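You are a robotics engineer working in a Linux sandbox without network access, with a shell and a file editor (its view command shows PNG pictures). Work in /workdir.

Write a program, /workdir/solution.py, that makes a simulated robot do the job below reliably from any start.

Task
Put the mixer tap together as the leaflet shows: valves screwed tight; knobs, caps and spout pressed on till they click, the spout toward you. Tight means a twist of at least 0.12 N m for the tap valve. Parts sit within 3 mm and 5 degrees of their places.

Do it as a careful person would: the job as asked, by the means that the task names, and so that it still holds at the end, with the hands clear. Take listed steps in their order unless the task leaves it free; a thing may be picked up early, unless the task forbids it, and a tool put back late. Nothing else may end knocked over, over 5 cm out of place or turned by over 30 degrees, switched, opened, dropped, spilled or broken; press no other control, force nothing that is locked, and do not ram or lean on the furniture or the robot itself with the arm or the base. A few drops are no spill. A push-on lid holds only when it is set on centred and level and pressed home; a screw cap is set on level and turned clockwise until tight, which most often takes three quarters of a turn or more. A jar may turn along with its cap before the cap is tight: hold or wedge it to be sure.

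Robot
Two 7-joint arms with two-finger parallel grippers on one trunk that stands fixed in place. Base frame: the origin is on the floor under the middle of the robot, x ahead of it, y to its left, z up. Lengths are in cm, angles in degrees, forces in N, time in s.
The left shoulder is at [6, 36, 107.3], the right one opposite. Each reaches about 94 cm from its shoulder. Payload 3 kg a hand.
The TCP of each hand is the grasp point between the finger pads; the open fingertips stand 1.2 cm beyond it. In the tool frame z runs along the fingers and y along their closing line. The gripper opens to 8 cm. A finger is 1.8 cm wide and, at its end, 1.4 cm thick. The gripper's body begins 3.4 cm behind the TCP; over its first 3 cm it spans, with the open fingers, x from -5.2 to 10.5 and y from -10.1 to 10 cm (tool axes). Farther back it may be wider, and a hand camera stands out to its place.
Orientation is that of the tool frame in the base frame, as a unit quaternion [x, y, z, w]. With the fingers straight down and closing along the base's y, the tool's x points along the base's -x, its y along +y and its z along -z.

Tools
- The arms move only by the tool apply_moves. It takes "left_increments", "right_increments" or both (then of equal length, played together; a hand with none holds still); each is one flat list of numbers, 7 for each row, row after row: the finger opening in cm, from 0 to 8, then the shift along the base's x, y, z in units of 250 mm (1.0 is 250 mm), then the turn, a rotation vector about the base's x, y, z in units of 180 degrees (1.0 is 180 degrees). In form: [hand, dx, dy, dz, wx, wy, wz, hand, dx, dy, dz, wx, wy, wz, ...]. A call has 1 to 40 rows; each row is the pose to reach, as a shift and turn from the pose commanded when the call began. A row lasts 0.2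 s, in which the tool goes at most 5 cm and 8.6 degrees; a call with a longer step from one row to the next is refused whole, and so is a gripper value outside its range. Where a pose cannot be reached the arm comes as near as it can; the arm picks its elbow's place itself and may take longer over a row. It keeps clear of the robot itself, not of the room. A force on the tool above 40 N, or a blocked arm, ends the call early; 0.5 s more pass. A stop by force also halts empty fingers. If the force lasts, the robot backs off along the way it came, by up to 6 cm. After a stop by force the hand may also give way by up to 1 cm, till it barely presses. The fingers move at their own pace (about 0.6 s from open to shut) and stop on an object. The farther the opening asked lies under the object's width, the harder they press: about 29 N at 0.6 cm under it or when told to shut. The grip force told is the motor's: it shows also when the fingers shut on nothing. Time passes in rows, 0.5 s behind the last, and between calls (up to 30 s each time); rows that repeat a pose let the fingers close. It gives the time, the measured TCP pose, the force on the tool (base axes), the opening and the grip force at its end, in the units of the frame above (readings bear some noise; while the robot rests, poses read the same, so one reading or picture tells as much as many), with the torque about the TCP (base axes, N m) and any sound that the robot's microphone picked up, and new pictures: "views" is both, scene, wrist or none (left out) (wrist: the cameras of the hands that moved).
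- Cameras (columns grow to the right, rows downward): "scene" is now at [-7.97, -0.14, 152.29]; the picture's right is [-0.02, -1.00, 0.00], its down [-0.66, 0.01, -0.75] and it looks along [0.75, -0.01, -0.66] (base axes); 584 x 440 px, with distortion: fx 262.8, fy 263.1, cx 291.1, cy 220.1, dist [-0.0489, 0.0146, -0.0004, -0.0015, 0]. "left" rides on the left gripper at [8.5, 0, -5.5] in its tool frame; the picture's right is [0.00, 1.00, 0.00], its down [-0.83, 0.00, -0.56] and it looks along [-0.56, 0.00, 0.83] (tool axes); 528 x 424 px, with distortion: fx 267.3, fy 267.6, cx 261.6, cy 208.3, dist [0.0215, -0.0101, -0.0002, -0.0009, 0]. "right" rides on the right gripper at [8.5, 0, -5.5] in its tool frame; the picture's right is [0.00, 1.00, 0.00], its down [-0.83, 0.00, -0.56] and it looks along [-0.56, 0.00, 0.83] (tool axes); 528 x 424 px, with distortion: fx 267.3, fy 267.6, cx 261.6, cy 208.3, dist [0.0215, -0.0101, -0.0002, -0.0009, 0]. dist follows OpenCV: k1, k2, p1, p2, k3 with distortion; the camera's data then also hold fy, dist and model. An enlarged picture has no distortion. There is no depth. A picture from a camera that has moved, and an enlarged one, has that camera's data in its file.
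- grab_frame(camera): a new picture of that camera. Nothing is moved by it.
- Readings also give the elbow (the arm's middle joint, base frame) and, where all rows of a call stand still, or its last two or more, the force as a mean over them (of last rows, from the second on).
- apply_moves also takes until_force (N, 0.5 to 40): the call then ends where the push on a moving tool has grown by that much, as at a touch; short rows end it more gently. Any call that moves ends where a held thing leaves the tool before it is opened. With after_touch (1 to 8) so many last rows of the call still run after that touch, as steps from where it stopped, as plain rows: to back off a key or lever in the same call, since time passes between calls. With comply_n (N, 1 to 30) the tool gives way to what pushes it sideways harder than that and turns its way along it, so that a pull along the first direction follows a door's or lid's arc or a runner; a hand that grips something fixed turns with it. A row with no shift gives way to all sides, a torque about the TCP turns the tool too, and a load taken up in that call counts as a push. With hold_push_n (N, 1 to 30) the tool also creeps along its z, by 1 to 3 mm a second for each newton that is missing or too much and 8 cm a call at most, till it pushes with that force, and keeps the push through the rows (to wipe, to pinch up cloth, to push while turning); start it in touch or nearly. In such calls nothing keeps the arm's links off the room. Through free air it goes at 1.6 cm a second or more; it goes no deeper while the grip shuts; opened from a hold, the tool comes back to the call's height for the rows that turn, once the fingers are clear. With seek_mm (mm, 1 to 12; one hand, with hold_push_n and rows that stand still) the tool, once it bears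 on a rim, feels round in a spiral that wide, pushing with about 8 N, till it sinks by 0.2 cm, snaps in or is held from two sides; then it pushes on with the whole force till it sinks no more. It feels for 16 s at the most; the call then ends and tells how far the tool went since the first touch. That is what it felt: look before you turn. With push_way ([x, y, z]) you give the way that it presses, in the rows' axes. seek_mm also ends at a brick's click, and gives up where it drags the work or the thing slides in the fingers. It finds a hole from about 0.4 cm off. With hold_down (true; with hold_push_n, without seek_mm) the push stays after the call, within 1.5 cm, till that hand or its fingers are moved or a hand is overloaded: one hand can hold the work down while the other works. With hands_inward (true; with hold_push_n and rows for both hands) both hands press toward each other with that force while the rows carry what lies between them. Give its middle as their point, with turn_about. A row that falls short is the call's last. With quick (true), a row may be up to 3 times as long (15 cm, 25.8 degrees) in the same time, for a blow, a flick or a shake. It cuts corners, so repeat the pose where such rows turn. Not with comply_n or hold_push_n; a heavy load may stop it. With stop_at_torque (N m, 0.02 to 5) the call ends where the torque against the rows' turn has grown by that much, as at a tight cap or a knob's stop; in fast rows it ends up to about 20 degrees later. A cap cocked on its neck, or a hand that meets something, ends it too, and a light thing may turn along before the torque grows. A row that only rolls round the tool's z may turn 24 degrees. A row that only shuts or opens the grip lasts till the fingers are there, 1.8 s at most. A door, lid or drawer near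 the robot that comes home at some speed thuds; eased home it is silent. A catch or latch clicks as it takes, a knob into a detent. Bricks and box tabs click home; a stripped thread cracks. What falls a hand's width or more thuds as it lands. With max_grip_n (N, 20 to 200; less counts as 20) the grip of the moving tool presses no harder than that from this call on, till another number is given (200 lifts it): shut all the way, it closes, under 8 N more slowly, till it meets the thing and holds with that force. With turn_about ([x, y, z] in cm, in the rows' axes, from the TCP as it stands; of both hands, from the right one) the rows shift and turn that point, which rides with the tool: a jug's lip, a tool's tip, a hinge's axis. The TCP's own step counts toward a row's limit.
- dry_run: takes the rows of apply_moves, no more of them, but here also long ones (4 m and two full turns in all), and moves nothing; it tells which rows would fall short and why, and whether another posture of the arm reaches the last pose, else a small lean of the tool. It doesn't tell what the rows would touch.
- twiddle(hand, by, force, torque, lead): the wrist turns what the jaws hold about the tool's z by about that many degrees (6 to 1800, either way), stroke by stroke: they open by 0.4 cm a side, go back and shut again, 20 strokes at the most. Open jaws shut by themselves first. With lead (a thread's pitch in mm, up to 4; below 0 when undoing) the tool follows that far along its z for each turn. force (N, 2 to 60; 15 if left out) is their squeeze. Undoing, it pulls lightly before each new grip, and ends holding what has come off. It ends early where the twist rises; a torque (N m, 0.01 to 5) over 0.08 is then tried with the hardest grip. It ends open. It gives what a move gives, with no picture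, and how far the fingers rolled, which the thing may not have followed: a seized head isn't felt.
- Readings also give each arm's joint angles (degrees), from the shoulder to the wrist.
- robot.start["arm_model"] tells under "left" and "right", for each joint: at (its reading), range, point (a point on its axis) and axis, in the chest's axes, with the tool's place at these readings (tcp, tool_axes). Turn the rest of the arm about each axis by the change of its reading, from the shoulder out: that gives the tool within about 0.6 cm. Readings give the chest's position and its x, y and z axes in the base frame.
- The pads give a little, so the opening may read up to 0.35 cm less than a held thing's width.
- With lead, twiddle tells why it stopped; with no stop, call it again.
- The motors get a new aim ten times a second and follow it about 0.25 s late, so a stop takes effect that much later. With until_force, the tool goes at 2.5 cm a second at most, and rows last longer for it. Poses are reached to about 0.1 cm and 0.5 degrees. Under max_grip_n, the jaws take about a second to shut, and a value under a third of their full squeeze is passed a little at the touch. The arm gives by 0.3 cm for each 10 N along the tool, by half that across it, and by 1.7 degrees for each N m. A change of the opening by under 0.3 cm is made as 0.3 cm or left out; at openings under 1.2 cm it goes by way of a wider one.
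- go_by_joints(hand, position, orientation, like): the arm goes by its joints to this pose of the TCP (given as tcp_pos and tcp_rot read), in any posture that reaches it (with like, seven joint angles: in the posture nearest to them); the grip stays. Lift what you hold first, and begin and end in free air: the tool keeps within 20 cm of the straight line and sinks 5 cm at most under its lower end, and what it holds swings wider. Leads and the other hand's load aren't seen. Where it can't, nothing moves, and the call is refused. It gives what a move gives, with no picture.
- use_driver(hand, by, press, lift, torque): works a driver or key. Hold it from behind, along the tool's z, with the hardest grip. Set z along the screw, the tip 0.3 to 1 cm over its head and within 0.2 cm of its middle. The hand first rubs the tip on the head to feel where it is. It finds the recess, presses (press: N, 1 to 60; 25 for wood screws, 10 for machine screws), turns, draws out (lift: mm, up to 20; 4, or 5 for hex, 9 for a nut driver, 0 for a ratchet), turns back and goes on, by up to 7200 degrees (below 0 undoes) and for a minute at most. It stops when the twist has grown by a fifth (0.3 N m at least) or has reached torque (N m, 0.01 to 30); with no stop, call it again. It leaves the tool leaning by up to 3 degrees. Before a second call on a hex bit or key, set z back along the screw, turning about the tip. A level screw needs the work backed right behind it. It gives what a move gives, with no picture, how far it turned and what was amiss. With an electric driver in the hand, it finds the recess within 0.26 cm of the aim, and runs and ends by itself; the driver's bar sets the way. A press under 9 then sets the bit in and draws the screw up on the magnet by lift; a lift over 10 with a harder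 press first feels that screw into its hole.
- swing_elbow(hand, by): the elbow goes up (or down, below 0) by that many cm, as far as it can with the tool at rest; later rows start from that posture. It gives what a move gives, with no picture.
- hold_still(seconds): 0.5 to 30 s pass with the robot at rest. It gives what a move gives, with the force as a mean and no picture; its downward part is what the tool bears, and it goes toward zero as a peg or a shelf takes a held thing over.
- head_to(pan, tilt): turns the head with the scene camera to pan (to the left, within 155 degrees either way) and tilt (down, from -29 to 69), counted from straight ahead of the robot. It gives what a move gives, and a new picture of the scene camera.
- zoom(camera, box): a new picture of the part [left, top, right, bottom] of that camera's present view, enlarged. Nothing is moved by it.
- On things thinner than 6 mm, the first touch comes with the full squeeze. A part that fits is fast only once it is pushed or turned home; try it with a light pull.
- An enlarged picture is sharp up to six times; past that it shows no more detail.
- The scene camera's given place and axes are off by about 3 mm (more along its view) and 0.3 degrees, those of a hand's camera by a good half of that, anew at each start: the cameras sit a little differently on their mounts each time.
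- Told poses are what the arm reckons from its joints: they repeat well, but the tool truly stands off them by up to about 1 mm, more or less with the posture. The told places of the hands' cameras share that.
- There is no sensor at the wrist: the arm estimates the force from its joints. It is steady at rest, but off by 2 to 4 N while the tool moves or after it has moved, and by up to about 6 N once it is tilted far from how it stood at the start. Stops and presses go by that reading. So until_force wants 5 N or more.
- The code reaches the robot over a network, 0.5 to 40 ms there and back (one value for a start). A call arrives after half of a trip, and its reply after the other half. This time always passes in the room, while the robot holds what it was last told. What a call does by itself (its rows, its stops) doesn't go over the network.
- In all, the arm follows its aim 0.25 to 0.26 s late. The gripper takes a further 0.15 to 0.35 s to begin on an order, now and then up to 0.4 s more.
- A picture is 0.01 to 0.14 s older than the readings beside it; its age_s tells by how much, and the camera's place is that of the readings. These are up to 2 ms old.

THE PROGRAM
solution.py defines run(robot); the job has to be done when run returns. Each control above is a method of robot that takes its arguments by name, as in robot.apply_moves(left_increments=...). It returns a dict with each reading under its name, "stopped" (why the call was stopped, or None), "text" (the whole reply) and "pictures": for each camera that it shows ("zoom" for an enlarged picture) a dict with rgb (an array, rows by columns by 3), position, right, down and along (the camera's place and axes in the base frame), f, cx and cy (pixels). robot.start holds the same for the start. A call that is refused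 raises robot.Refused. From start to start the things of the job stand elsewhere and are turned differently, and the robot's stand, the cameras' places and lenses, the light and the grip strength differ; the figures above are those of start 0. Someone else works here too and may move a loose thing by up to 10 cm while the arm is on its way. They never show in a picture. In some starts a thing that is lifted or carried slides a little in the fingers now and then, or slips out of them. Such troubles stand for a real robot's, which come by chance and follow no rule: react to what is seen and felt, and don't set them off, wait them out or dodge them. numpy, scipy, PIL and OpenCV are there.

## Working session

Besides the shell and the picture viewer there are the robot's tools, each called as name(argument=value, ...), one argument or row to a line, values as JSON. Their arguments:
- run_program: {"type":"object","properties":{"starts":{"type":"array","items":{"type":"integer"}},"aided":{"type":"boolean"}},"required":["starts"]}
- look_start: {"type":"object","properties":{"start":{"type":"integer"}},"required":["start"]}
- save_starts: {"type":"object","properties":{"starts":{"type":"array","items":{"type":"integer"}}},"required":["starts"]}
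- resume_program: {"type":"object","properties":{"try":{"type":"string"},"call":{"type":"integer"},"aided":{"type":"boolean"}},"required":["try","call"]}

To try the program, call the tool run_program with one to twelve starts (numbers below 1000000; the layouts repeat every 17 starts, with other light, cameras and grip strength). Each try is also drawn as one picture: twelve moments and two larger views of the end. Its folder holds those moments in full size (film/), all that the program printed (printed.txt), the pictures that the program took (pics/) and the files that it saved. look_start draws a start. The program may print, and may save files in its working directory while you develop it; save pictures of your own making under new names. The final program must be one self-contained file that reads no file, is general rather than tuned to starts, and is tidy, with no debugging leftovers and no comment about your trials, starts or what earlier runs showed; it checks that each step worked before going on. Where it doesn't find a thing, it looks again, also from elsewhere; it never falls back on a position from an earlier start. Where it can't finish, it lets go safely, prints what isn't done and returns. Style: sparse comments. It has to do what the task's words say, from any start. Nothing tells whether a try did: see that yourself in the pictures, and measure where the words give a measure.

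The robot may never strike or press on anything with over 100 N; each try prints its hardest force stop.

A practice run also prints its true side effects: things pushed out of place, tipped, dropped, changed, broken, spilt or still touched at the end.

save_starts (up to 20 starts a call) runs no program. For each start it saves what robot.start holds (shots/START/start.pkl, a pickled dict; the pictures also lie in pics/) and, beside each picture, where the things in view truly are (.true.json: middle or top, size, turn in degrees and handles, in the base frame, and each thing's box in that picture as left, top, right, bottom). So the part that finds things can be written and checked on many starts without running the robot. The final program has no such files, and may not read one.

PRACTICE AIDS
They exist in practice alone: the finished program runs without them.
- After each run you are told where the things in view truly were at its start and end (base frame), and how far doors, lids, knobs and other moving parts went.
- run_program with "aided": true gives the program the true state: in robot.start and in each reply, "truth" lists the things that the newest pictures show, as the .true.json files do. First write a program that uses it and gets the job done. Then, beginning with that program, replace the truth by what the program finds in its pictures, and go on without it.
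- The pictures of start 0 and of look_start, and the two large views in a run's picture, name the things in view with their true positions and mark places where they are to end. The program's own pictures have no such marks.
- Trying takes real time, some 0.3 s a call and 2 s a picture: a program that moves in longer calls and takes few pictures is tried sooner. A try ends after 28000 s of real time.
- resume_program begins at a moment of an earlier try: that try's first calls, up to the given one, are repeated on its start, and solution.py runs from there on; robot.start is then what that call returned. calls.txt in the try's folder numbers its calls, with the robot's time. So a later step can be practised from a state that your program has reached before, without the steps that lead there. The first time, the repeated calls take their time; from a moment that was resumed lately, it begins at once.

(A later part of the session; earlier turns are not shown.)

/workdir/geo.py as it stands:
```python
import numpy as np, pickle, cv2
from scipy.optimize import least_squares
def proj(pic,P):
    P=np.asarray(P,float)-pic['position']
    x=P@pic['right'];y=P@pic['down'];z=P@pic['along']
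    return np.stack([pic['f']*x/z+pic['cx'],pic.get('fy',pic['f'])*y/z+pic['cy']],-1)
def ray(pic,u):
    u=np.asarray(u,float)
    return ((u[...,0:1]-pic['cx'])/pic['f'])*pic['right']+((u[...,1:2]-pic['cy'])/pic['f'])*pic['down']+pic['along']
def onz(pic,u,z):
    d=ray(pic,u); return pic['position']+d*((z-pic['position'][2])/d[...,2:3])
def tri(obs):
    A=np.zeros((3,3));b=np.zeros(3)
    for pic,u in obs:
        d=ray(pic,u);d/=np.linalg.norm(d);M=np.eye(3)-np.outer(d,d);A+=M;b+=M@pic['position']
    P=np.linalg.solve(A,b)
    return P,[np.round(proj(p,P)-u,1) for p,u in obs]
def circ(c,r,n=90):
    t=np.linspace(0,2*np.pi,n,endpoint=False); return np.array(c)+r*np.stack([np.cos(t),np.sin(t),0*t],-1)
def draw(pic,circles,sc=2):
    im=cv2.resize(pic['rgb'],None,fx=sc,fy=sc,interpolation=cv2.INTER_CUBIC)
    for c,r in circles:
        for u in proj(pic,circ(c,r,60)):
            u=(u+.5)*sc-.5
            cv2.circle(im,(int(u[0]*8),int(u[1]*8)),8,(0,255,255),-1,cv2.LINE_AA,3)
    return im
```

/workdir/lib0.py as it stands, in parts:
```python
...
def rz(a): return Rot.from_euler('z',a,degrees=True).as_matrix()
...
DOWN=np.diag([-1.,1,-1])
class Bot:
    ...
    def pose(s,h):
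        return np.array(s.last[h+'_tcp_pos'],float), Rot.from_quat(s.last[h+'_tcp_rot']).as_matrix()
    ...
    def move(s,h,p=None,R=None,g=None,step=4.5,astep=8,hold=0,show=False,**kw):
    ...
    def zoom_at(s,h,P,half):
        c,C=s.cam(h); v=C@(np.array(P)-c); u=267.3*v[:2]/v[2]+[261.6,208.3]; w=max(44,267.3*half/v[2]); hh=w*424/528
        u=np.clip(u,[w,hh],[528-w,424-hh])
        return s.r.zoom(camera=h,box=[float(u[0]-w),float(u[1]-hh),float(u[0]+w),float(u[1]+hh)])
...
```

View /workdir/tmp/a.png

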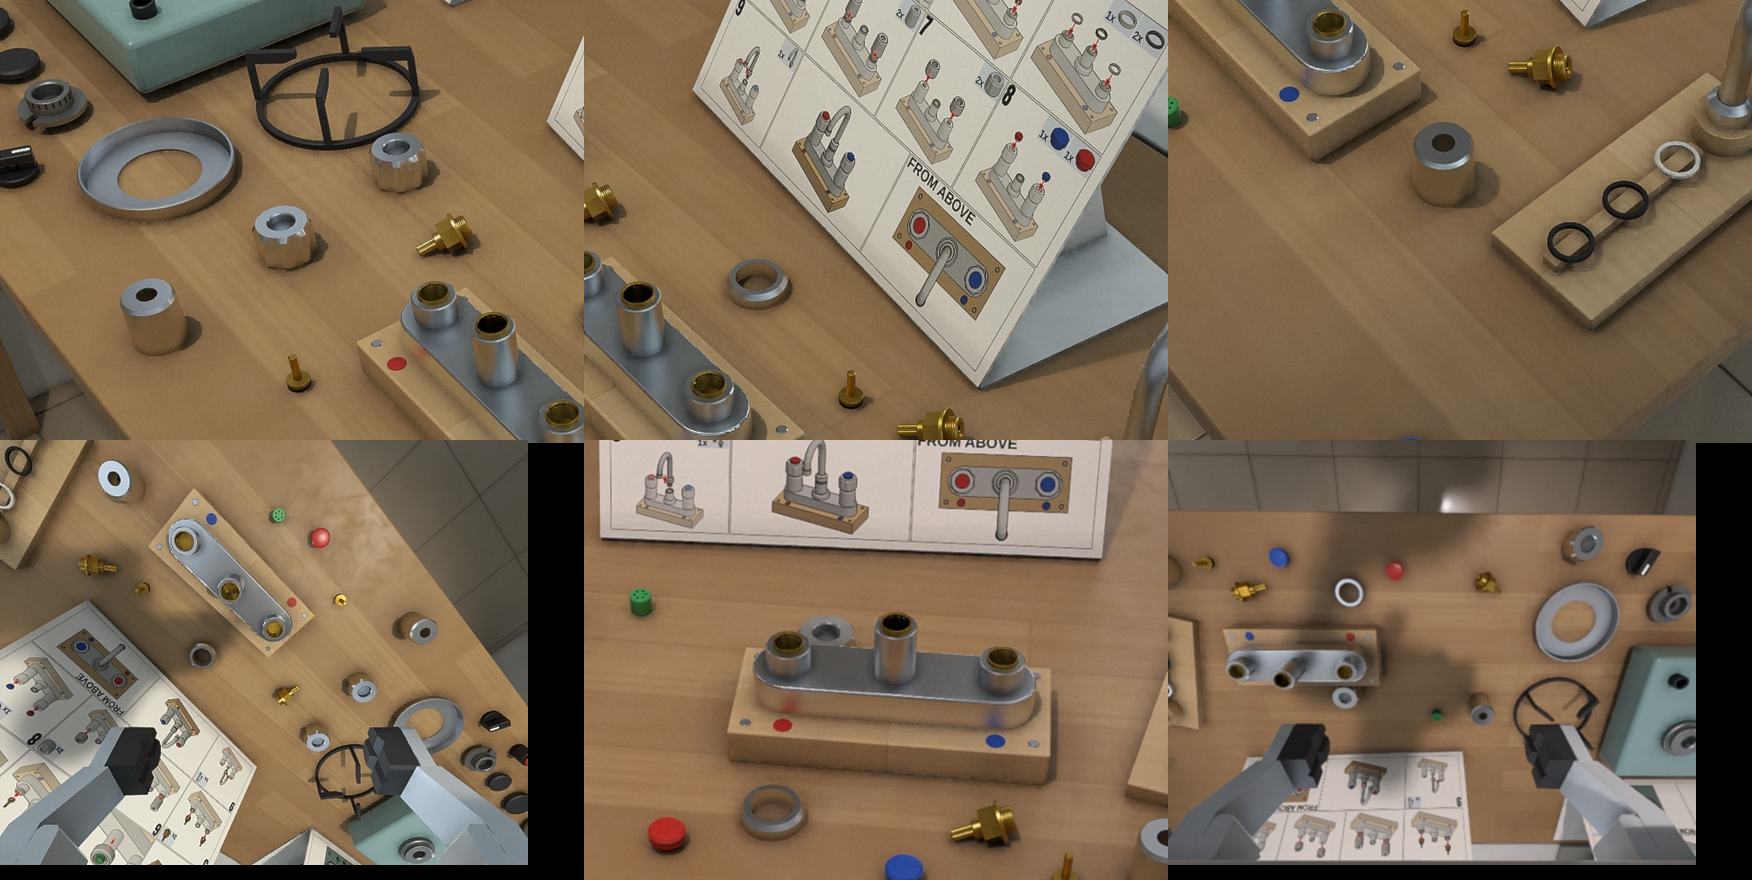

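```bash
cd /workdir; cat > t1.py <<'E'
from geo import *
from PIL import Image
for s in range(17):
    d=pickle.load(open(f'sv/{s}.pkl','rb'))
    R=[];B=[]
    for p in d['scene']:
        a=cv2.GaussianBlur(p['rgb'].astype(np.float32),(0,0),1)+4
        r,g,b=a[...,0],a[...,1],a[...,2]
        for m,L in (((r>2.1*g)&(r>1.8*b)&(g<1.4*b),R),((b>1.5*r)&(b>1.25*g),B)):
            n,l,st,c=cv2.connectedComponentsWithStats(m.astype(np.uint8))
            for i in range(1,n):
                if 80<st[i,4]<400: L.append(onz(p,c[i],77.))
    best=[]
    for r in R:
        for b in B:
            if abs(np.linalg.norm(r-b)-15)<.4:
                e=(r-b)/np.linalg.norm(r-b); f=np.array([e[1],-e[0],0]); c=(r+b)/2+3.8*f
                best.append((c,e,f,np.linalg.norm(r-b)))
    for c,e,f,L in best[:1]:
        sh=[np.array([6,36]),np.array([6,-36])]
        D=lambda P:[round(float(np.linalg.norm(P[:2]-x)),1) for x in sh]
        T=np.array([t['centre'] for t in d['truth']])-c
        u=T@f;v=T@e
        print(s,len(best),np.round(c[:2],1),'yaw',round(np.degrees(np.arctan2(f[1],f[0]))),round(L,2),'L',D(c+7.5*e),'C',D(c),'R',D(c-7.5*e),'rack',np.round([u[1],v[1]],1),round((d['truth'][1]['yaw']-180-np.degrees(np.arctan2(f[1],f[0]))+180)%360-180),'rng',np.round([u[3:15].min(),u[3:15].max(),v[3:15].min(),v[3:15].max()]))
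W=Image.new('RGB',(528*3,425*2))
for k,s in enumerate((3,5)):
    d=pickle.load(open(f'sv/{s}.pkl','rb'))
    for i in range(3): W.paste(Image.fromarray(d['fing'][i+3*k][3]['rgb']),(528*i,425*k))
W.save('tmp/a.png')
E
python3 t1.py
```

```text
0 1 [75.8  5.6] yaw 0 15.14 L [73.5, 85.4] C [76.2, 81.3] R [79.5, 77.7] rack [ -0.3 -29.3] -7 rng [-17.  14. -17.  24.]
1 4 [64.5 20.4] yaw -45 15.18 L [64.6, 88.8] C [60.6, 81.3] R [57.2, 73.8] rack [  3.3 -30.8] -5 rng [-15.  11. -29.  30.]
2 2 [75.2 10.4] yaw 1 15.17 L [71.5, 87.7] C [73.8, 83.4] R [76.8, 79.5] rack [ -6.5 -31.5] 6 rng [-18.  12. -20.  29.]
3 1 [65.8 -6.4] yaw -90 15.36 L [79.5, 73.5] C [73.3, 66.7] R [67.3, 60.1] rack [  5.5 -30.7] 8 rng [-16.  15. -22.  25.]
4 1 [75.8  4.4] yaw 0 15.14 L [73.8, 84.7] C [76.6, 80.7] R [80.0, 77.2] rack [  4.9 -29.5] -9 rng [-13.  13. -19.  26.]
5 1 [76.9  4.3] yaw 0 15.33 L [75.0, 85.6] C [77.7, 81.6] R [81.0, 78.1] rack [  0.2 -22.6] -15 rng [-18.  11. -27.  41.]
6 1 [75.8  4.7] yaw 0 15.19 L [73.7, 84.8] C [76.5, 80.8] R [79.9, 77.3] rack [ -0.4 -29.5] -9 rng [-21.  12. -19.  42.]
7 1 [75.6  4.4] yaw 0 15.12 L [73.7, 84.5] C [76.4, 80.4] R [79.8, 76.9] rack [ -4.9 -26.9] -14 rng [-18.  12. -33.  40.]
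8 2 [76.5 -4.8] yaw 0 15.24 L [78.0, 80.5] C [81.5, 77.1] R [85.5, 74.4] rack [-10.5 -29.5] -1 rng [-18.  13. -20.  33.]
9 2 [75.4 -4.8] yaw 0 15.16 L [77.0, 79.4] C [80.5, 76.1] R [84.6, 73.4] rack [  1.3 -31.6] -3 rng [-16.  11. -31.  29.]
10 4 [63.7 20.2] yaw -45 15.08 L [63.9, 88.1] C [59.9, 80.6] R [56.6, 73.1] rack [  8.2 -27.8] 3 rng [-14.  13. -33.  30.]
11 1 [77.4  5.6] yaw 0 15.38 L [75.0, 86.6] C [77.6, 82.6] R [80.8, 79.1] rack [-10.3 -29.2] 9 rng [-16.  10. -16.  30.]
12 2 [76.4 14.6] yaw 0 15.12 L [71.7, 91.3] C [73.5, 86.7] R [76.0, 82.5] rack [ -2.4 -30.8] 10 rng [-17.  12. -22.  31.]
14 4 [64.  20.3] yaw -45 15.05 L [64.2, 88.4] C [60.1, 80.9] R [56.8, 73.4] rack [ -3.2 -29.7] 0 rng [-16.  14. -23.  26.]
16 2 [75.8  9.9] yaw 0 15.07 L [72.2, 87.8] C [74.5, 83.5] R [77.4, 79.7] rack [  2.1 -29.9] 11 rng [-17.  11. -26.  32.]
```

View /workdir/tmp/a.png

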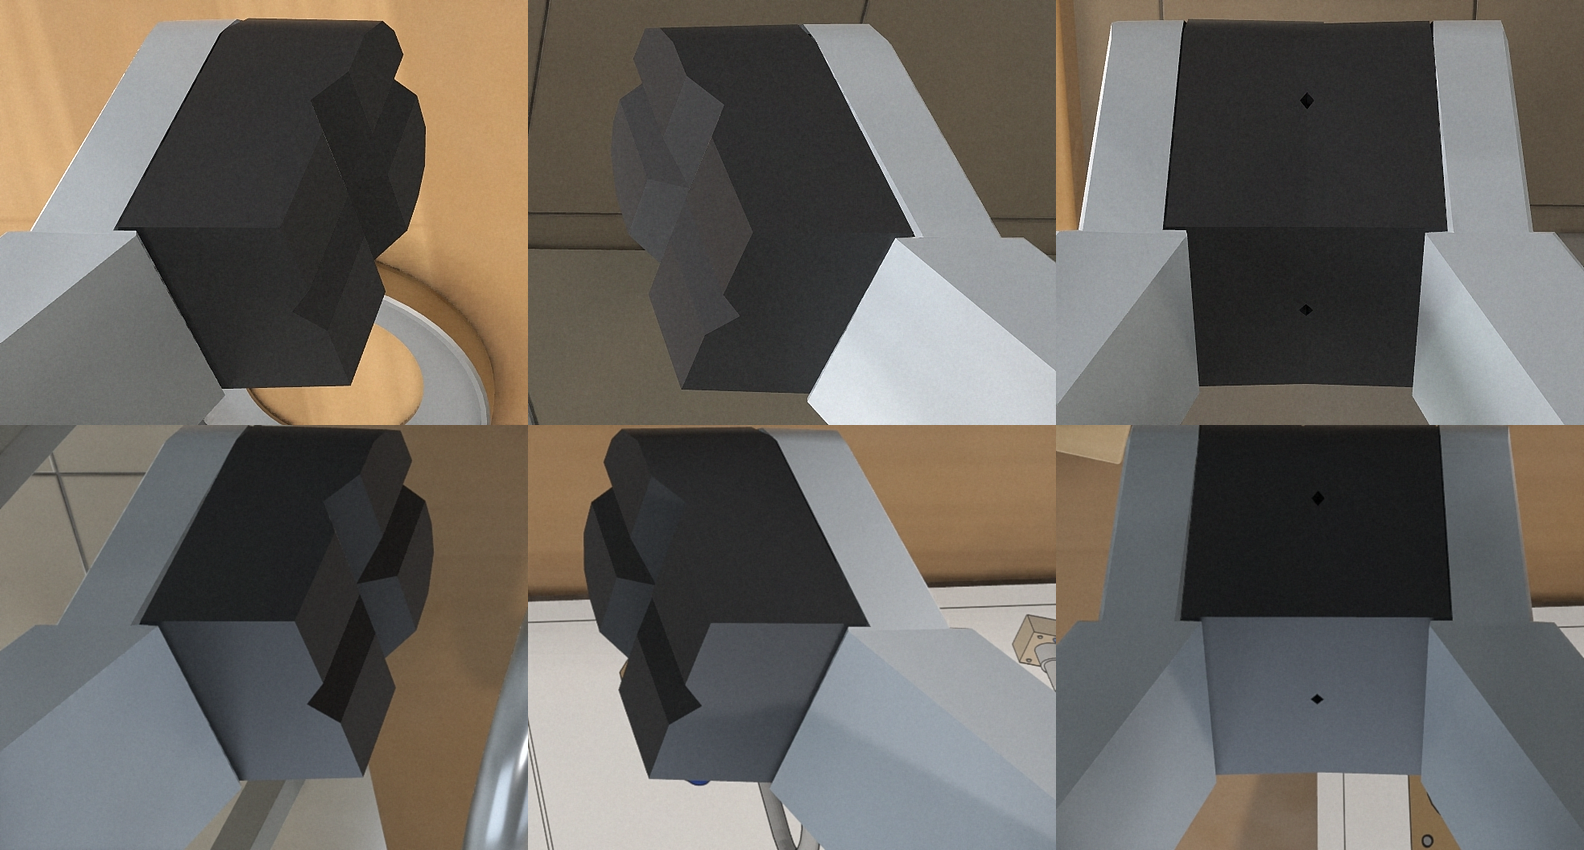

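```bash
cd /workdir; mkdir -p src; cat > src/10_view.py <<'E'
# ---------------------------------------------------------------- pictures

class View:
    """An undistorted picture with its camera and cached edge maps."""

    def __init__(self, pic):
        self.rgb = np.asarray(pic["rgb"], np.float32)
        self.pos = np.array(pic["position"], float)
        self.axes = np.array([pic["right"], pic["down"], pic["along"]], float)
        self.f = float(pic["f"])
        self.c = np.array([pic["cx"], pic["cy"]], float) - 0.5
        self.size = np.array(self.rgb.shape[1::-1])
        self.tool = None
        self.opening = 8.0
        self.cache = {}

    def project(self, pts):
        v = (pts - self.pos) @ self.axes.T
        return self.f * v[..., :2] / np.maximum(v[..., 2:], 1e-3) + self.c

    def on_level(self, px, z):
        d = (np.asarray(px, float) - self.c) / self.f @ self.axes[:2] + self.axes[2]
        return self.pos + d * ((z - self.pos[2]) / d[..., 2:])

    def scale(self, point):
        return self.f / max((point - self.pos) @ self.axes[2], 1e-3)

    def inside(self, px, margin=2):
        return np.all((px > margin) & (px < self.size - 1 - margin), axis=-1)

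    def log(self, blur):
        key = ("log", blur)
        if key not in self.cache:
            self.cache[key] = np.log(cv2.GaussianBlur(self.rgb, (0, 0), blur) + 14)
        return self.cache[key]

    def field(self, blur):
        """Edge direction as a doubled angle, with a strength that saturates at one."""
        key = ("field", blur)
        if key not in self.cache:
            img = self.log(blur)
            mean = img.mean(2, keepdims=True)
            img = mean + 2 * (img - mean)
            gx = cv2.Sobel(img, cv2.CV_32F, 1, 0, scale=blur / 8)
            gy = cv2.Sobel(img, cv2.CV_32F, 0, 1, scale=blur / 8)
            xx, yy, xy = (gx * gx).sum(2), (gy * gy).sum(2), (gx * gy).sum(2)
            total = xx + yy + 1e-9
            ridge = np.sqrt(total)
            peak = cv2.dilate(ridge, np.ones((2 * int(round(1.5 * blur)) + 1,) * 2, np.uint8))
            gain = (ridge / peak) ** 2 / (total + 0.04 ** 2)
            self.cache[key] = np.dstack([(xx - yy) * gain, 2 * xy * gain])
        return self.cache[key]

    def colours(self, pts):
        return sample(self.log(1.0), self.project(pts))

    def normals(self, pts, tangents):
        d = self.project(pts + 0.01 * tangents) - self.project(pts)
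        return unit(np.stack([-d[..., 1], d[..., 0]], -1))

    def support(self, pts, tangents, blur):
        """How well the picture shows an edge at each model point, from -1 to 1."""
        n = self.normals(pts, tangents)
        e = sample(self.field(blur), self.project(pts))
        return e[..., 0] * (n[..., 0] ** 2 - n[..., 1] ** 2) + e[..., 1] * 2 * n[..., 0] * n[..., 1]

    def snap(self, pts, tangents, reach):
        """The nearest strong edge across each model point: pixel, normal, weight."""
        px, n = self.project(pts), self.normals(pts, tangents)
        t = np.arange(-reach - 1, reach + 1.01, 0.5)
        along = np.stack([-n[:, 1], n[:, 0]], -1)
        line = px[:, None] + t[:, None] * n[:, None]
        img = self.cache.setdefault("root", np.sqrt(cv2.GaussianBlur(self.rgb, (0, 0), 0.8) + 14))
        prof = sum(sample(img, line + k * along[:, None]) for k in (-1.5, 0, 1.5)) / 3
        g = np.linalg.norm(prof[:, 2:] - prof[:, :-2], axis=2)
        t = t[1:-1]
        peak = (g[:, 1:-1] >= g[:, 2:]) & (g[:, 1:-1] > g[:, :-2])
        k = np.argmax(g[:, 1:-1] * peak * np.exp(-(t[1:-1] / reach) ** 2), axis=1) + 1
        i = np.arange(len(px))
        a, b, c = g[i, k - 1], g[i, k], g[i, k + 1]
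        offset = t[k] + 0.25 * np.clip((a - c) / np.minimum(a - 2 * b + c, -1e-9), -1, 1)
        weight = b ** 2 / (b ** 2 + 0.3 ** 2) * peak[i, k - 1] * self.inside(px, reach + 2)
        return px + offset[:, None] * n, n, weight


def sample(img, px):
    flat = np.asarray(px, np.float32).reshape(-1, 2)
    count = len(flat)
    flat = np.concatenate([flat, np.zeros((-count % 1000, 2), np.float32)]).reshape(-1, 1000, 2)
    if not count:
        return np.zeros(px.shape[:-1] + img.shape[2:], np.float32)
    out = cv2.remap(img, flat, None, cv2.INTER_LINEAR, borderMode=cv2.BORDER_CONSTANT)
    return out.reshape((-1,) + img.shape[2:])[:count].reshape(px.shape[:-1] + img.shape[2:])


def polish(items, x, prior, reaches=(5, 3, 2, 2)):
    """Least-squares edge fit. items: (view, function of x giving points and tangents)."""
    x0 = np.array(x, float)
    x = x0.copy()
    prior = np.asarray(prior, float)
    for reach in reaches:
        found = [view.snap(*model(x), reach) for view, model in items]
        weight = np.concatenate([f[2] for f in found])

        def misses(y):
            return np.concatenate([((view.project(model(y)[0]) - px) * n).sum(1)
                                   for (view, model), (px, n, _) in zip(items, found)])

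        r = misses(x)
        jac = np.stack([(misses(x + 1e-3 * e) - r) / 1e-3 for e in np.eye(len(x))], 1)
        step = np.zeros(len(x))
        for _ in range(5):
            w = weight / (1 + ((r + jac @ step) / (0.35 * reach)) ** 2)
            step = -np.linalg.solve(jac.T @ (jac * w[:, None]) + np.diag(prior ** -2),
                                    jac.T @ (w * r) + (x - x0) / prior ** 2)
        x = x + step
    return x
E
cat > src/00_head.py <<'E'
"""Assembles the mixer tap as its leaflet shows. Lengths in cm, angles in degrees."""
import itertools

import cv2
import numpy as np
from scipy.spatial.transform import Rotation

X, Y, Z = np.eye(3)
HANDS = ("left", "right")


def unit(v):
    return v / np.maximum(np.linalg.norm(v, axis=-1, keepdims=True), 1e-12)


def norm(v):
    return float(np.linalg.norm(v))


def turn(axis, degrees):
    return cv2.Rodrigues(np.asarray(axis, float) * np.radians(degrees))[0]


def heading(degrees):
    return np.array([np.cos(np.radians(degrees)), np.sin(np.radians(degrees)), 0.0])


def bearing(v):
    return float(np.degrees(np.arctan2(v[1], v[0])))


def wrap(degrees):
    return (degrees + 180) % 360 - 180


def angle(a, b):
    return float(np.degrees(np.arccos(np.clip(unit(a) @ unit(b), -1, 1))))


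def rotvec(matrix):
    return Rotation.from_matrix(matrix).as_rotvec(degrees=True)


def from_rotvec(degrees):
    return cv2.Rodrigues(np.radians(np.asarray(degrees, float)))[0]
E
cat > dev.py <<'E'
import glob,pickle,json,sys,time
for _f in sorted(glob.glob('/workdir/src/*.py')): exec(compile(open(_f).read(),_f,'exec'))
from PIL import Image
np.set_printoptions(precision=3,suppress=True,linewidth=170)
def overlay(v,pts,sc=1,col=(0,255,255),im=None):
    if im is None: im=np.ascontiguousarray(cv2.resize(v.rgb,None,fx=sc,fy=sc,interpolation=cv2.INTER_CUBIC).clip(0,255).astype(np.uint8))
    for u in v.project(pts):
        u=(u+.5)*sc-.5
        if abs(u).max()<5000: cv2.circle(im,(int(u[0]*8),int(u[1]*8)),5,col,-1,cv2.LINE_AA,3)
    return im
def sheet(ims,nc,out='/workdir/tmp/a.png',labels=None):
    w=max(i.shape[1] for i in ims);h=max(i.shape[0] for i in ims)
    W=np.zeros((h*((len(ims)+nc-1)//nc),w*nc,3),np.uint8)
    for k,i in enumerate(ims):
        i=np.ascontiguousarray(i.astype(np.uint8))
        if labels: cv2.putText(i,str(labels[k]),(3,14),0,.45,(255,255,0),1,cv2.LINE_AA)
        W[h*(k//nc):h*(k//nc)+i.shape[0],w*(k%nc):w*(k%nc)+i.shape[1]]=i
    Image.fromarray(W).save(out)
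def loadpic(f):
    d=json.load(open(f[:-4]+'.json')); d['rgb']=np.array(Image.open(f).convert('RGB')); return d
E
cat > t2.py <<'E'
from dev import *
A=[];P=[]
for s in range(17):
    d=pickle.load(open(f'sv/{s}.pkl','rb'))
    for h,(p,R),g,pic in d['fing']:
        v=View(pic); A.append((v.axes@R).ravel()); P.append(np.r_[R.T@(v.pos-p),g])
A=np.array(A);P=np.array(P)
print(A.mean(0),A.std(0)); print(P[:,:3].mean(0),P[:,:3].std(0)); print(P[:12])
print(pic['rgb'].shape,pic['f'],pic['cx'],pic['cy'])
CA=np.array([[0,1,0],[-.8256,0,-.5643],[-.5643,0,.8256]])
def seg(a,b,n=12):
    a=np.array(a,float);b=np.array(b,float);t=np.linspace(0,1,n)[:,None]
    return a+(b-a)*t,np.tile(unit(b-a),(n,1))
def pads(g,G):
    w,zb,t1,t2,zt,xt=G
    L=[]
    for s in (-1,1):
        y=lambda a:s*(g/2+a)
        L+=[seg([w,y(t1),zb+.1],[w,y(t1),.6]),seg([w-.1,y(t2),zb],[-w+.1,y(t2),zb]),seg([-w,y(.1),zb],[-w,y(.7),zb]),seg([w,y(.1),zb],[w,y(t1-.03),zb]),seg([xt,y(.1),zt],[xt,y(1.3),zt])]
    return np.concatenate([l[0] for l in L]),np.concatenate([l[1] for l in L])
ims=[]
for s in (3,5):
    d=pickle.load(open(f'sv/{s}.pkl','rb'))
    for h,(p,R),g,pic in d['fing'][:3]:
        v=View(pic); v.pos=np.array([8.5,0,-5.5]); v.axes=CA
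        ims.append(overlay(v,pads(g,(.87,-.6,.95,.8,1.0,.75))[0]))
sheet(ims,3)
E
python3 t2.py
```

```text
[-0.     1.    -0.    -0.827 -0.    -0.562 -0.562  0.     0.827] [0.001 0.    0.001 0.001 0.001 0.001 0.001 0.001 0.001]
[ 8.527 -0.    -5.521] [0.041 0.054 0.036]
[[ 8.512  0.042 -5.55   8.01 ]
 [ 8.5    0.041 -5.542  8.01 ]
 [ 8.496  0.059 -5.549  0.   ]
 [ 8.469 -0.054 -5.524  8.01 ]
 [ 8.47  -0.044 -5.524  8.01 ]
 [ 8.469 -0.051 -5.524  0.   ]
 [ 8.5   -0.083 -5.594  7.99 ]
 [ 8.491 -0.103 -5.596  7.99 ]
 [ 8.521 -0.046 -5.548  0.   ]
 [ 8.564  0.074 -5.495  7.99 ]
 [ 8.564  0.084 -5.495  7.99 ]
 [ 8.576  0.096 -5.502  0.   ]]
(425, 528, 3) 1446.8 255.9 -386.8
```

View /workdir/tmp/a.png

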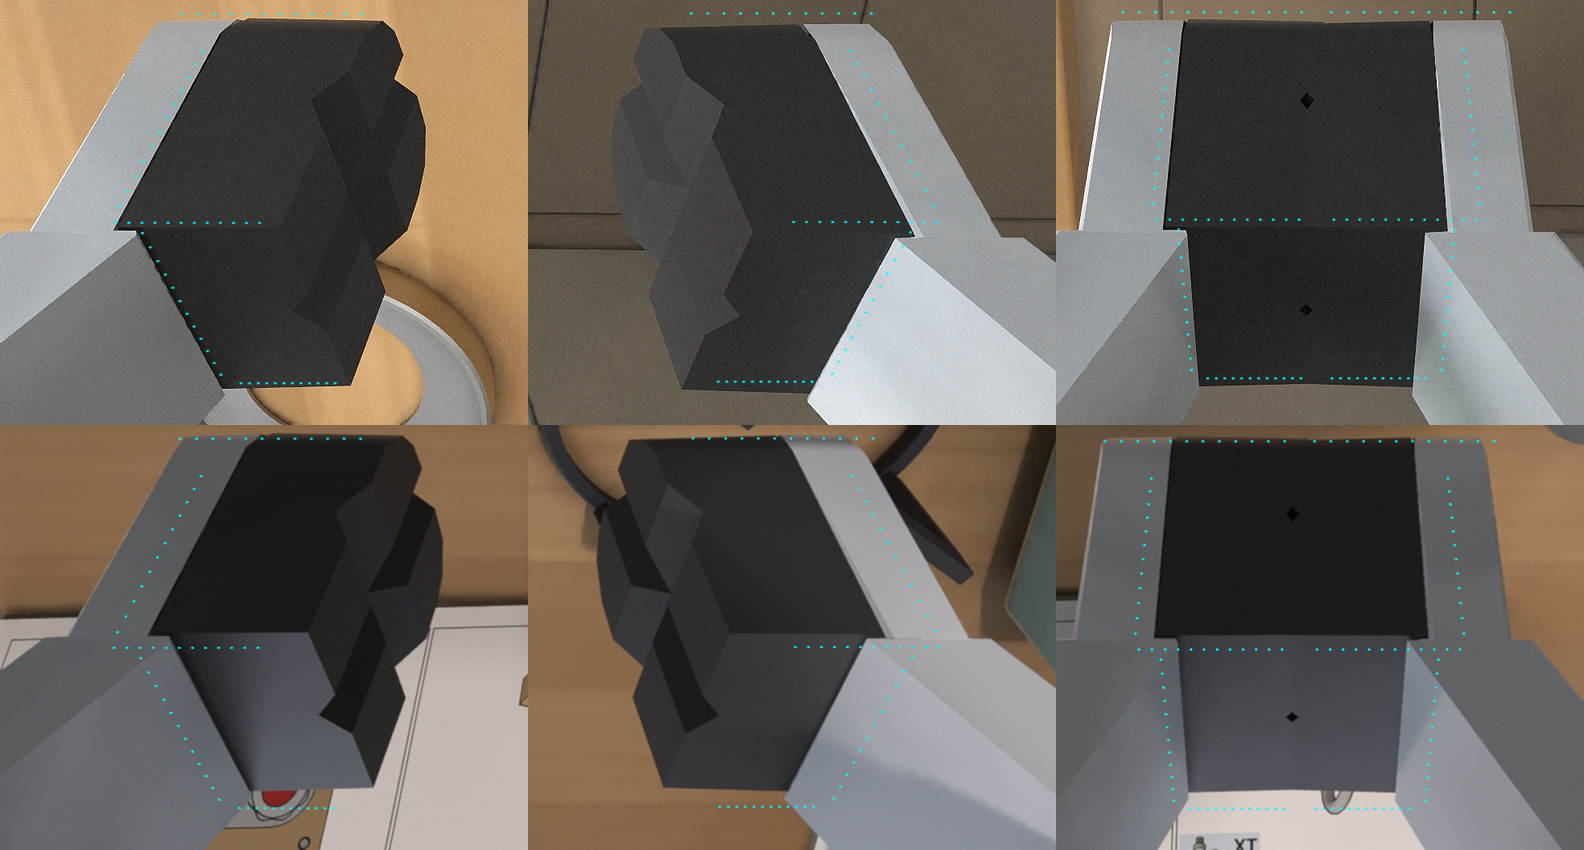

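```bash
cd /workdir; cat > t3.py <<'E'
from dev import *
B=pickle.load(open('runs/006_start0/close.pkl','rb'))[:10]
C=pickle.load(open('runs/007_start0/close.pkl','rb'))
CA=np.array([[0,1,0],[-.827,0,-.562],[-.562,0,.827]])
for x in B+C:
    h,(p,R),pic=x[0],x[1],x[-1]; v=View(pic)
    print(h,R.T@(v.pos-p),rotvec(CA.T@v.axes@R),p)
E
python3 t3.py
```

```text
right [ 8.471 -0.071 -5.533] [ 0.097  0.149 -0.075] [ 69.83 -23.64  91.59]
right [ 8.469 -0.06  -5.517] [ 0.05   0.125 -0.092] [ 66.47 -22.97  89.04]
right [ 8.48 -0.04 -5.5 ] [ 0.041  0.137 -0.1  ] [ 73.58 -24.33  93.22]
right [ 8.481 -0.067 -5.503] [ 0.064  0.164 -0.   ] [ 77.05 -25.07  97.27]
right [ 8.535 -0.009 -5.517] [-0.025  0.101 -0.104] [ 76.83 -38.39  98.9 ]
right [ 8.501 -0.073 -5.525] [-0.05   0.145 -0.089] [ 75.33 -37.06  91.9 ]
left [ 8.504  0.032 -5.553] [ 0.145  0.195 -0.031] [71.67  5.03 92.91]
left [ 8.497  0.033 -5.545] [ 0.062  0.166 -0.102] [67.93 13.04 93.75]
left [ 8.49   0.036 -5.547] [ 0.052  0.12  -0.097] [68.    5.04 94.75]
left [ 8.462  0.041 -5.527] [ 0.038  0.107 -0.101] [67.85 -3.08 93.92]
left [ 8.5    0.057 -5.54 ] [ 0.041  0.195 -0.03 ] [ 60.69  25.53 109.75]
left [ 8.5    0.057 -5.54 ] [ 0.041  0.195 -0.03 ] [ 60.69  25.52 109.75]
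left [ 8.5    0.067 -5.54 ] [ 0.041  0.195 -0.03 ] [ 60.69  25.52 109.75]
left [ 8.485  0.033 -5.588] [ 0.008 -0.084 -0.182] [ 59.95  10.04 111.99]
left [ 8.493  0.043 -5.582] [ 0.007 -0.084 -0.186] [ 59.95  10.04 111.99]
left [ 8.463 -0.016 -5.591] [ 0.05  -0.107 -0.158] [ 62.05   9.97 111.98]
left [ 8.462  0.01  -5.572] [ 0.019 -0.123 -0.124] [ 61.99  12.03 109.93]
left [ 8.448  0.01  -5.569] [ 0.033 -0.114 -0.129] [ 61.99  12.03 109.93]
```

```bash
cd /workdir; cat > t3.py <<'E'
from dev import *
B=pickle.load(open('runs/006_start0/close.pkl','rb'))[:10]
C=pickle.load(open('runs/007_start0/close.pkl','rb'))
for x in B+C:
    h,(p,R),pic=x[0],x[1],x[-1]; v=View(pic)
    print(h,v.axes@(p-v.pos),end=' | ')
print()
L=[]
for s in range(17):
    d=pickle.load(open(f'sv/{s}.pkl','rb'))
    L+=[View(pic).axes@(p-View(pic).pos) for h,(p,R),g,pic in d['fing']]
print(np.mean(L,0),np.std(L,0))
E
python3 t3.py
```

```text
right [0.073 3.872 9.348] | right [0.069 3.883 9.331] | right [0.051 3.9   9.324] | right [0.061 3.895 9.33 ] | right [0.026 3.942 9.367] | right [0.092 3.902 9.357] | left [-0.041  3.88   9.386] | left [-0.024  3.884  9.373] | left [-0.027  3.885  9.367] | left [-0.03   3.874  9.334] | left [-0.057  3.885  9.373] | left [-0.057  3.885  9.373] | left [-0.067  3.885  9.373] | left [-0.007  3.891  9.385] | left [-0.016  3.901  9.385] | left [0.034 3.875 9.374] | left [0.007 3.888 9.356] | left [0.006 3.876 9.348] | 
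[-0.     3.945  9.361] [0.055 0.044 0.033]
```

```bash
cd /workdir; cat > t2.py <<'E'
from dev import *
CA=turn(Y,0)@np.array([[0,1,0],[-.827,0,-.562],[-.562,0,.827]]);CA=unit(CA); C0=np.array([8.5,0,-5.5])
def seg(a,b,n=12):
    a=np.array(a,float);b=np.array(b,float);t=np.linspace(0,1,n)[:,None]
    return a+(b-a)*t,np.tile(unit(b-a),(n,1))
def pads(g,G):
    w,zb,t1,t1b,t2,t2b,zt,t3=G
    L=[]
    for s in (-1,1):
        y=lambda a:s*(g/2+a)
        L+=[seg([w,y(t1),zb+.1],[w,y(t1b),.6]),seg([w-.1,y(t2),zb],[-w+.1,y(t2b),zb]),seg([-w,y(.1),zb],[-w,y(.7),zb]),seg([w,y(.1),zb],[w,y(.8),zb]),seg([.75,y(.1),zt],[.75,y(1.1),zt]),seg([w,y(t3),zb+.1],[w,y(t3),.6])]
    return np.concatenate([l[0] for l in L]),np.concatenate([l[1] for l in L])
def moved(g,G,x):
    P,T=pads(g,G); R=from_rotvec(x[3:])
    return P@R.T+x[:3],T@R.T
cams=[]
G=np.array((.87,-.6,.85,.85,.73,.73,.98,1.3))
for s in range(17):
    d=pickle.load(open(f'sv/{s}.pkl','rb'))
    for k in (0,3):
        vs=[]
        for h,(p,R),g,pic in d['fing'][k:k+3]:
            v=View(pic); v.pos=C0; v.axes=CA; vs.append((v,8. if g>4 else 0.))
        D=np.array(list(itertools.product(*[np.arange(-.5,.51,.04)]*3)))
        sc=0
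        for v,g in vs:
            P,T=pads(g,G); P=P[::3];T=T[::3]; sc=sc+v.support(P+D[:,None],T,5).sum(1)
        x=np.r_[D[np.argmax(sc)],0,0,0]
        cams.append([vs,x])
for it in range(4):
    for c in cams:
        x=c[1].copy(); 
        c[1]=polish([(v,lambda y,g=g:moved(g,G,y)) for v,g in c[0]],x,[1,1,1,.03,.03,.03],(12,8,5,3) if it<2 else (5,3))
    G=polish([(v,lambda y,g=g,x=c[1]:moved(g,y,x)) for c in cams for v,g in c[0]],G,[1]*8,(12,8,5,3) if it<2 else (5,3))
    Xs=np.array([c[1] for c in cams]); print(G,Xs.mean(0),Xs.std(0))
print(Xs[:10])
pickle.dump((G,Xs),open('tmp/padcal.pkl','wb'))
sheet([overlay(v,moved(g,G,cams[i][1])[0]) for i in (6,11) for v,g in cams[i][0]],3)
E
time python3 t2.py
```

```text
[ 0.87  -0.599  0.816  0.82   0.735  0.737  0.976  1.299] [ 0.114 -0.035 -0.032 -0.025  0.002  0.013] [0.14  0.088 0.185 0.072 0.022 0.051]
[ 0.87  -0.599  0.815  0.819  0.738  0.715  0.974  1.297] [ 0.122 -0.037 -0.037 -0.03   0.026  0.016] [0.141 0.088 0.184 0.09  0.035 0.07 ]
[ 0.869 -0.598  0.814  0.817  0.729  0.731  0.972  1.295] [ 0.129 -0.037 -0.041 -0.034  0.036  0.017] [0.142 0.088 0.184 0.095 0.047 0.082]
[ 0.868 -0.598  0.813  0.816  0.727  0.73   0.971  1.294] [ 0.131 -0.037 -0.042 -0.032  0.052  0.018] [0.141 0.087 0.184 0.099 0.057 0.092]
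[[ 0.427 -0.129 -0.061 -0.019  0.162 -0.038]
 [ 0.183  0.012  0.083 -0.133  0.178 -0.173]
 [ 0.164  0.06  -0.152  0.14   0.047  0.019]
 [ 0.221  0.017 -0.191 -0.106  0.019  0.174]
 [-0.005 -0.189  0.021  0.039 -0.006  0.054]
 [ 0.088 -0.12  -0.217 -0.002 -0.019 -0.011]
 [ 0.032 -0.063 -0.035 -0.142  0.1    0.181]
 [ 0.084 -0.074  0.014 -0.056  0.043  0.026]
 [ 0.386  0.01  -0.207 -0.19   0.011 -0.089]
 [ 0.032  0.062  0.098 -0.068 -0.084 -0.013]]
real	0m41.754s
user	0m39.864s
sys	0m3.096s
```

View /workdir/tmp/a.png

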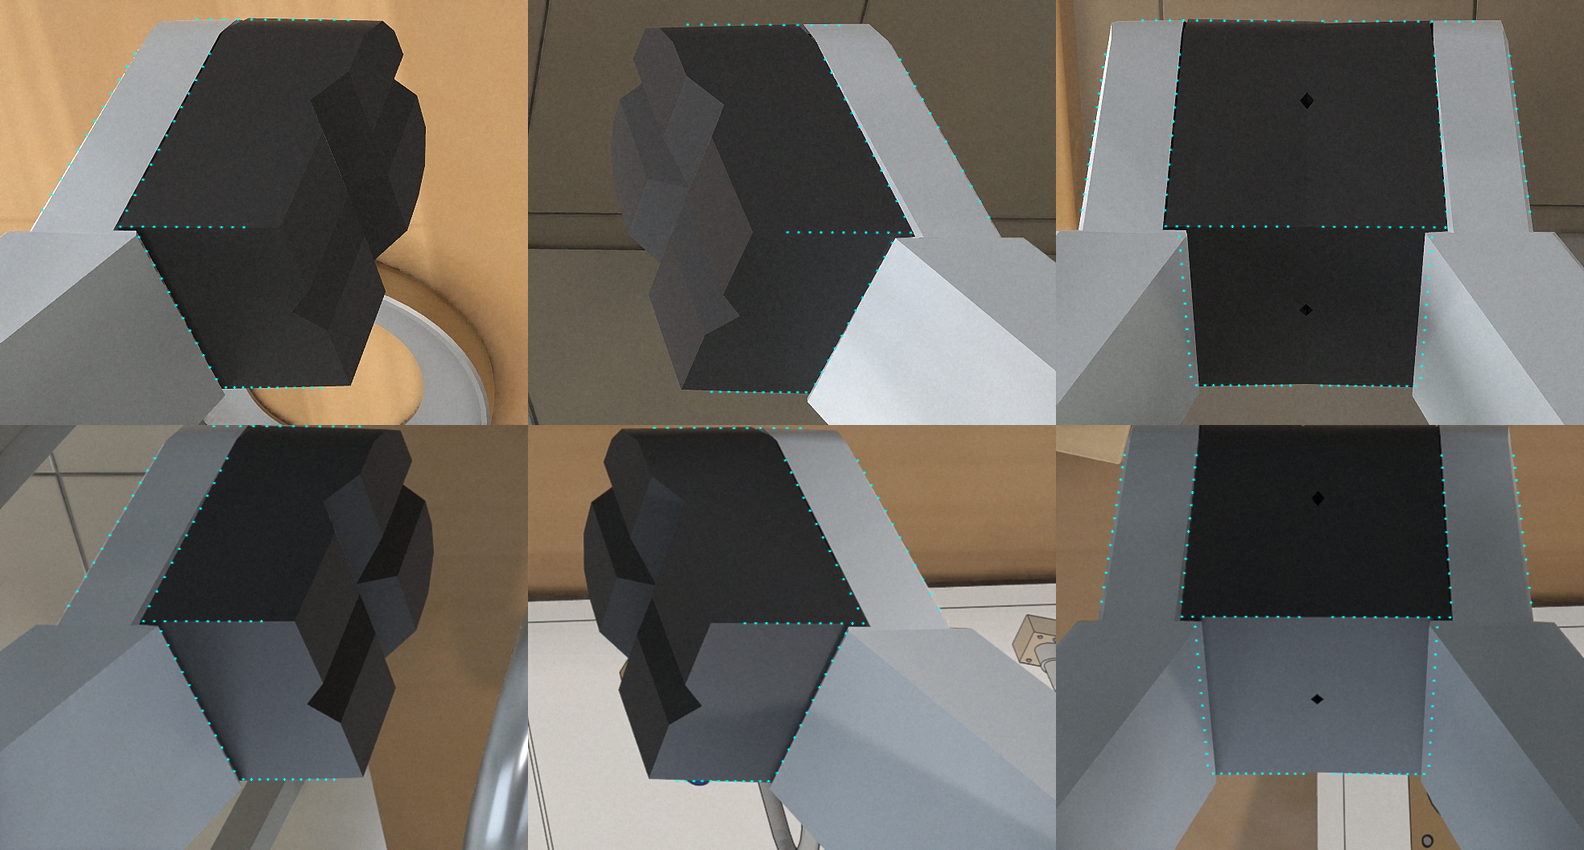

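```bash
cd /workdir; cat > solution.py <<'E'
import sys; sys.path.insert(0,'/workdir')
from lib0 import *
def run(robot):
    b=Bot(robot); h='left'
    out={'fing':[],'tap':[],'parts':[]}
    b.move('right',[38,-55,112],rz(-35)@DOWN)
    C=np.array([64,20.3,0]); e=np.array([.7071,.7071,0])
    b.move(h,C+[0,0,100],DOWN,hold=2)
    for g in (8,5,2):
        b.move(h,g=g,hold=6); p,R=b.pose(h)
        for s in (-1,1):
            out['fing'].append((h,b.pose(h),b.last[h+'_opening'],b.zoom_at(h,p+R@[0.1,s*(g/2+.6),0.15],1.8)['pictures']['zoom']))
    b.move(h,g=8)
    for P,z in ((C-7.5*e+[0,0,81.4],89),(C+[0,0,83.9],89),(C+7.5*e+[0,0,81.4],95)):
        for yaw in (0,90,180,90,0,-90):
            b.move(h,[P[0],P[1],z],rz(yaw)@DOWN,hold=2)
            if len(out['tap'])%6 in (0,1,2) and yaw!=-90 and not (out['tap'] and out['tap'][-1][0] is P and len([1 for o in out['tap'] if o[0] is P])>=3) or yaw==-90:
                pass
            out['tap'].append((P,b.pose(h),b.zoom_at(h,P,3)['pictures']['zoom']))
    for yaw in (-45,45,135):
        b.move(h,C+[0,0,100],rz(yaw)@DOWN,hold=2)
        out['tap'].append((C,b.pose(h),b.zoom_at(h,C+[0,0,79],13)['pictures']['zoom']))
    for t in robot.start['truth']:
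        P=np.array(t['centre'])
        if P[0]>66 or 'spout' in t['name'] and 'neck' in t['name'] or P[1]<-1: continue
        b.move(h,b.pose(h)[0]*[1,1,0]+[0,0,96])
        for yaw,z in ((90,84),(-45,88)):
            b.move(h,[P[0],P[1],96],rz(yaw)@DOWN)
            b.move(h,[P[0],P[1],z+2],hold=2)
            out['parts'].append((t,b.pose(h),b.zoom_at(h,P,4)['pictures']['zoom']))
            b.move(h,[P[0],P[1],96])
    pickle.dump(out,open('cal.pkl','wb'))
E
```

```text
(no output)
```

run_program(
  starts=[14],
  aided=true,
)

```text
start 14: the program ran to its end; ended at 209 s after 144 calls; force stops 0; side effects: none; picture: runs/010_start14/film.png
truly, at the start (base frame, cm): valve seal middle [37.3, 5.2, 76.4], turned 135.0 degrees; valve seal middle [40.8, 1.6, 76.4], turned 135.0 degrees; spout ring middle [44.3, -1.9, 76.4], turned 135.0 degrees; spout collar middle [63.5, 6.2, 74.6], turned 52.0 degrees; flow insert middle [42.4, 17.4, 74.8], turned 10.0 degrees; washer jumper middle [51.7, 20.1, 75.4], turned 12.0 degrees; valve shroud middle [77.7, 14.7, 76.1], turned 175.0 degrees; washer jumper middle [49.7, 5.1, 75.4], turned -134.0 degrees; valve shroud middle [36.5, 15.1, 76.1], turned -57.0 degrees; tap valve middle [84.3, 36.7, 75.1], turned 63.0 degrees; tap knob middle [78.7, 30.9, 75.5], turned 159.0 degrees; red index cap middle [65.4, 43.0, 74.8], turned 136.0 degrees; tap valve middle [55.2, 26.0, 75.1], turned -173.0 degrees; tap knob middle [62.2, 35.2, 75.5], turned 30.0 degrees; blue index cap middle [69.3, 9.7, 74.8], turned 37.0 degrees; swan-neck spout middle [50.9, -8.5, 83.1], turned 45.0 degrees
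truly, at the end (base frame, cm): valve seal middle [37.3, 5.2, 76.4], turned 135.0 degrees; valve seal middle [40.8, 1.6, 76.4], turned 135.0 degrees; spout ring middle [44.3, -1.9, 76.4], turned 135.0 degrees; spout collar middle [63.5, 6.2, 74.6], turned 52.0 degrees; flow insert middle [42.4, 17.4, 74.8], turned 10.0 degrees; washer jumper middle [51.7, 20.1, 75.4], turned 12.0 degrees; valve shroud middle [77.7, 14.7, 76.1], turned 175.0 degrees; washer jumper middle [49.7, 5.1, 75.4], turned -134.0 degrees; valve shroud middle [36.5, 15.1, 76.1], turned -57.0 degrees; tap valve middle [84.3, 36.7, 75.1], turned 63.0 degrees; tap knob middle [78.7, 30.9, 75.5], turned 159.0 degrees; red index cap middle [65.4, 43.0, 74.8], turned 136.0 degrees; tap valve middle [55.2, 26.0, 75.1], turned -173.0 degrees; tap knob middle [62.2, 35.2, 75.5], turned 30.0 degrees; blue index cap middle [69.3, 9.7, 74.8], turned 37.0 degrees; swan-neck spout middle [50.9, -8.5, 83.1], turned 45.0 degrees
```

```bash
cd /workdir; cat > t4.py <<'E'
from dev import *
CA=unit(np.array([[0,1,0],[-.827,0,-.562],[-.562,0,.827]])); C0=np.array([8.5,0,-5.5])
d=pickle.load(open('runs/010_start14/cal.pkl','rb'))
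def seg(a,b,n=12):
    a=np.array(a,float);b=np.array(b,float);t=np.linspace(0,1,n)[:,None]
    return a+(b-a)*t,np.tile(unit(b-a),(n,1))
def pads(g,G):
    w,zb,t1,zt,t3,zb2=G
    L=[]
    for s in (-1,1):
        y=lambda a:s*(g/2+a)
        L+=[seg([w,y(t1),zb+.1],[w,y(t1),.6]),seg([-w,y(.1),zb],[-w,y(.7),zb]),seg([w,y(.1),zb2],[w,y(.8),zb2]),seg([.75,y(.1),zt],[.75,y(1.1),zt]),seg([w,y(t3),zb+.1],[w,y(t3),.6])]
    return np.concatenate([l[0] for l in L]),np.concatenate([l[1] for l in L])
def moved(g,G,x):
    P,T=pads(g,G); R=from_rotvec(x[3:])
    return P@R.T+x[:3],T@R.T
G=np.array((.87,-.6,.85,.975,1.32,-.6))
vs=[]
for h,(p,R),g,pic in d['fing']:
    v=View(pic); v.pos=C0; v.axes=CA; vs.append((v,g)); print(g)
D=np.array(list(itertools.product(*[np.arange(-.5,.51,.04)]*3)))
sc=0
for v,g in vs:
    P,T=pads(g,G); P=P[::3];T=T[::3]; sc=sc+v.support(P+D[:,None],T,5).sum(1)
x=np.r_[D[np.argmax(sc)],0,0,0,G]
x=polish([(v,lambda y,g=g:moved(g,y[6:],y)) for v,g in vs],x,[1,1,1,.2,.01,.2,.001,1,1,1,1,1],(12,8,5,3,3,2))
print(x)
sheet([overlay(v,moved(g,x[6:],x)[0]) for v,g in vs]+[t[2]['rgb'] for t in (d['tap'][0],d['tap'][7],d['tap'][18])],3)
E
time python3 t4.py
```

```text
7.99
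7.99
5.0
5.0
2.01
2.01Traceback (most recent call last):
  File "/workdir/t4.py", line 26, in <module>
    x=polish([(v,lambda y,g=g:moved(g,y[6:],y)) for v,g in vs],x,[1,1,1,.2,.01,.2,.001,1,1,1,1,1],(12,8,5,3,3,2))
  File "/workdir/src/10_view.py", line 102, in polish
    found = [view.snap(*model(x), reach) for view, model in items]
                        ~~~~~^^^
  File "/workdir/t4.py", line 26, in <lambda>
    x=polish([(v,lambda y,g=g:moved(g,y[6:],y)) for v,g in vs],x,[1,1,1,.2,.01,.2,.001,1,1,1,1,1],(12,8,5,3,3,2))
                              ~~~~~^^^^^^^^^^^
  File "/workdir/t4.py", line 15, in moved
    P,T=pads(g,G); R=from_rotvec(x[3:])
                     ~~~~~~~~~~~^^^^^^^
  File "/workdir/src/00_head.py", line 45, in from_rotvec
    return cv2.Rodrigues(np.radians(np.asarray(degrees, float)))[0]
           ~~~~~~~~~~~~~^^^^^^^^^^^^^^^^^^^^^^^^^^^^^^^^^^^^^^^^
cv2.error: OpenCV(4.12.0) /io/opencv/modules/calib3d/src/calibration_base.cpp:131: error: (-2:Unspecified error) in function 'void cv::Rodrigues(cv::InputArray, cv::OutputArray, cv::OutputArray)'
> Input matrix must be 1x3 or 3x1 for a rotation vector, or 3x3 for a rotation matrix:
>     '((srcSz == Size(3, 1) || srcSz == Size(1, 3)) && srccn == 1) || (srcSz == Size(1, 1) && srccn == 3) || (srcSz == Size(3, 3) && srccn == 1)'
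> where
>     'srcSz' is [1 x 9]


real	0m1.581s
user	0m1.515s
sys	0m0.259s
```

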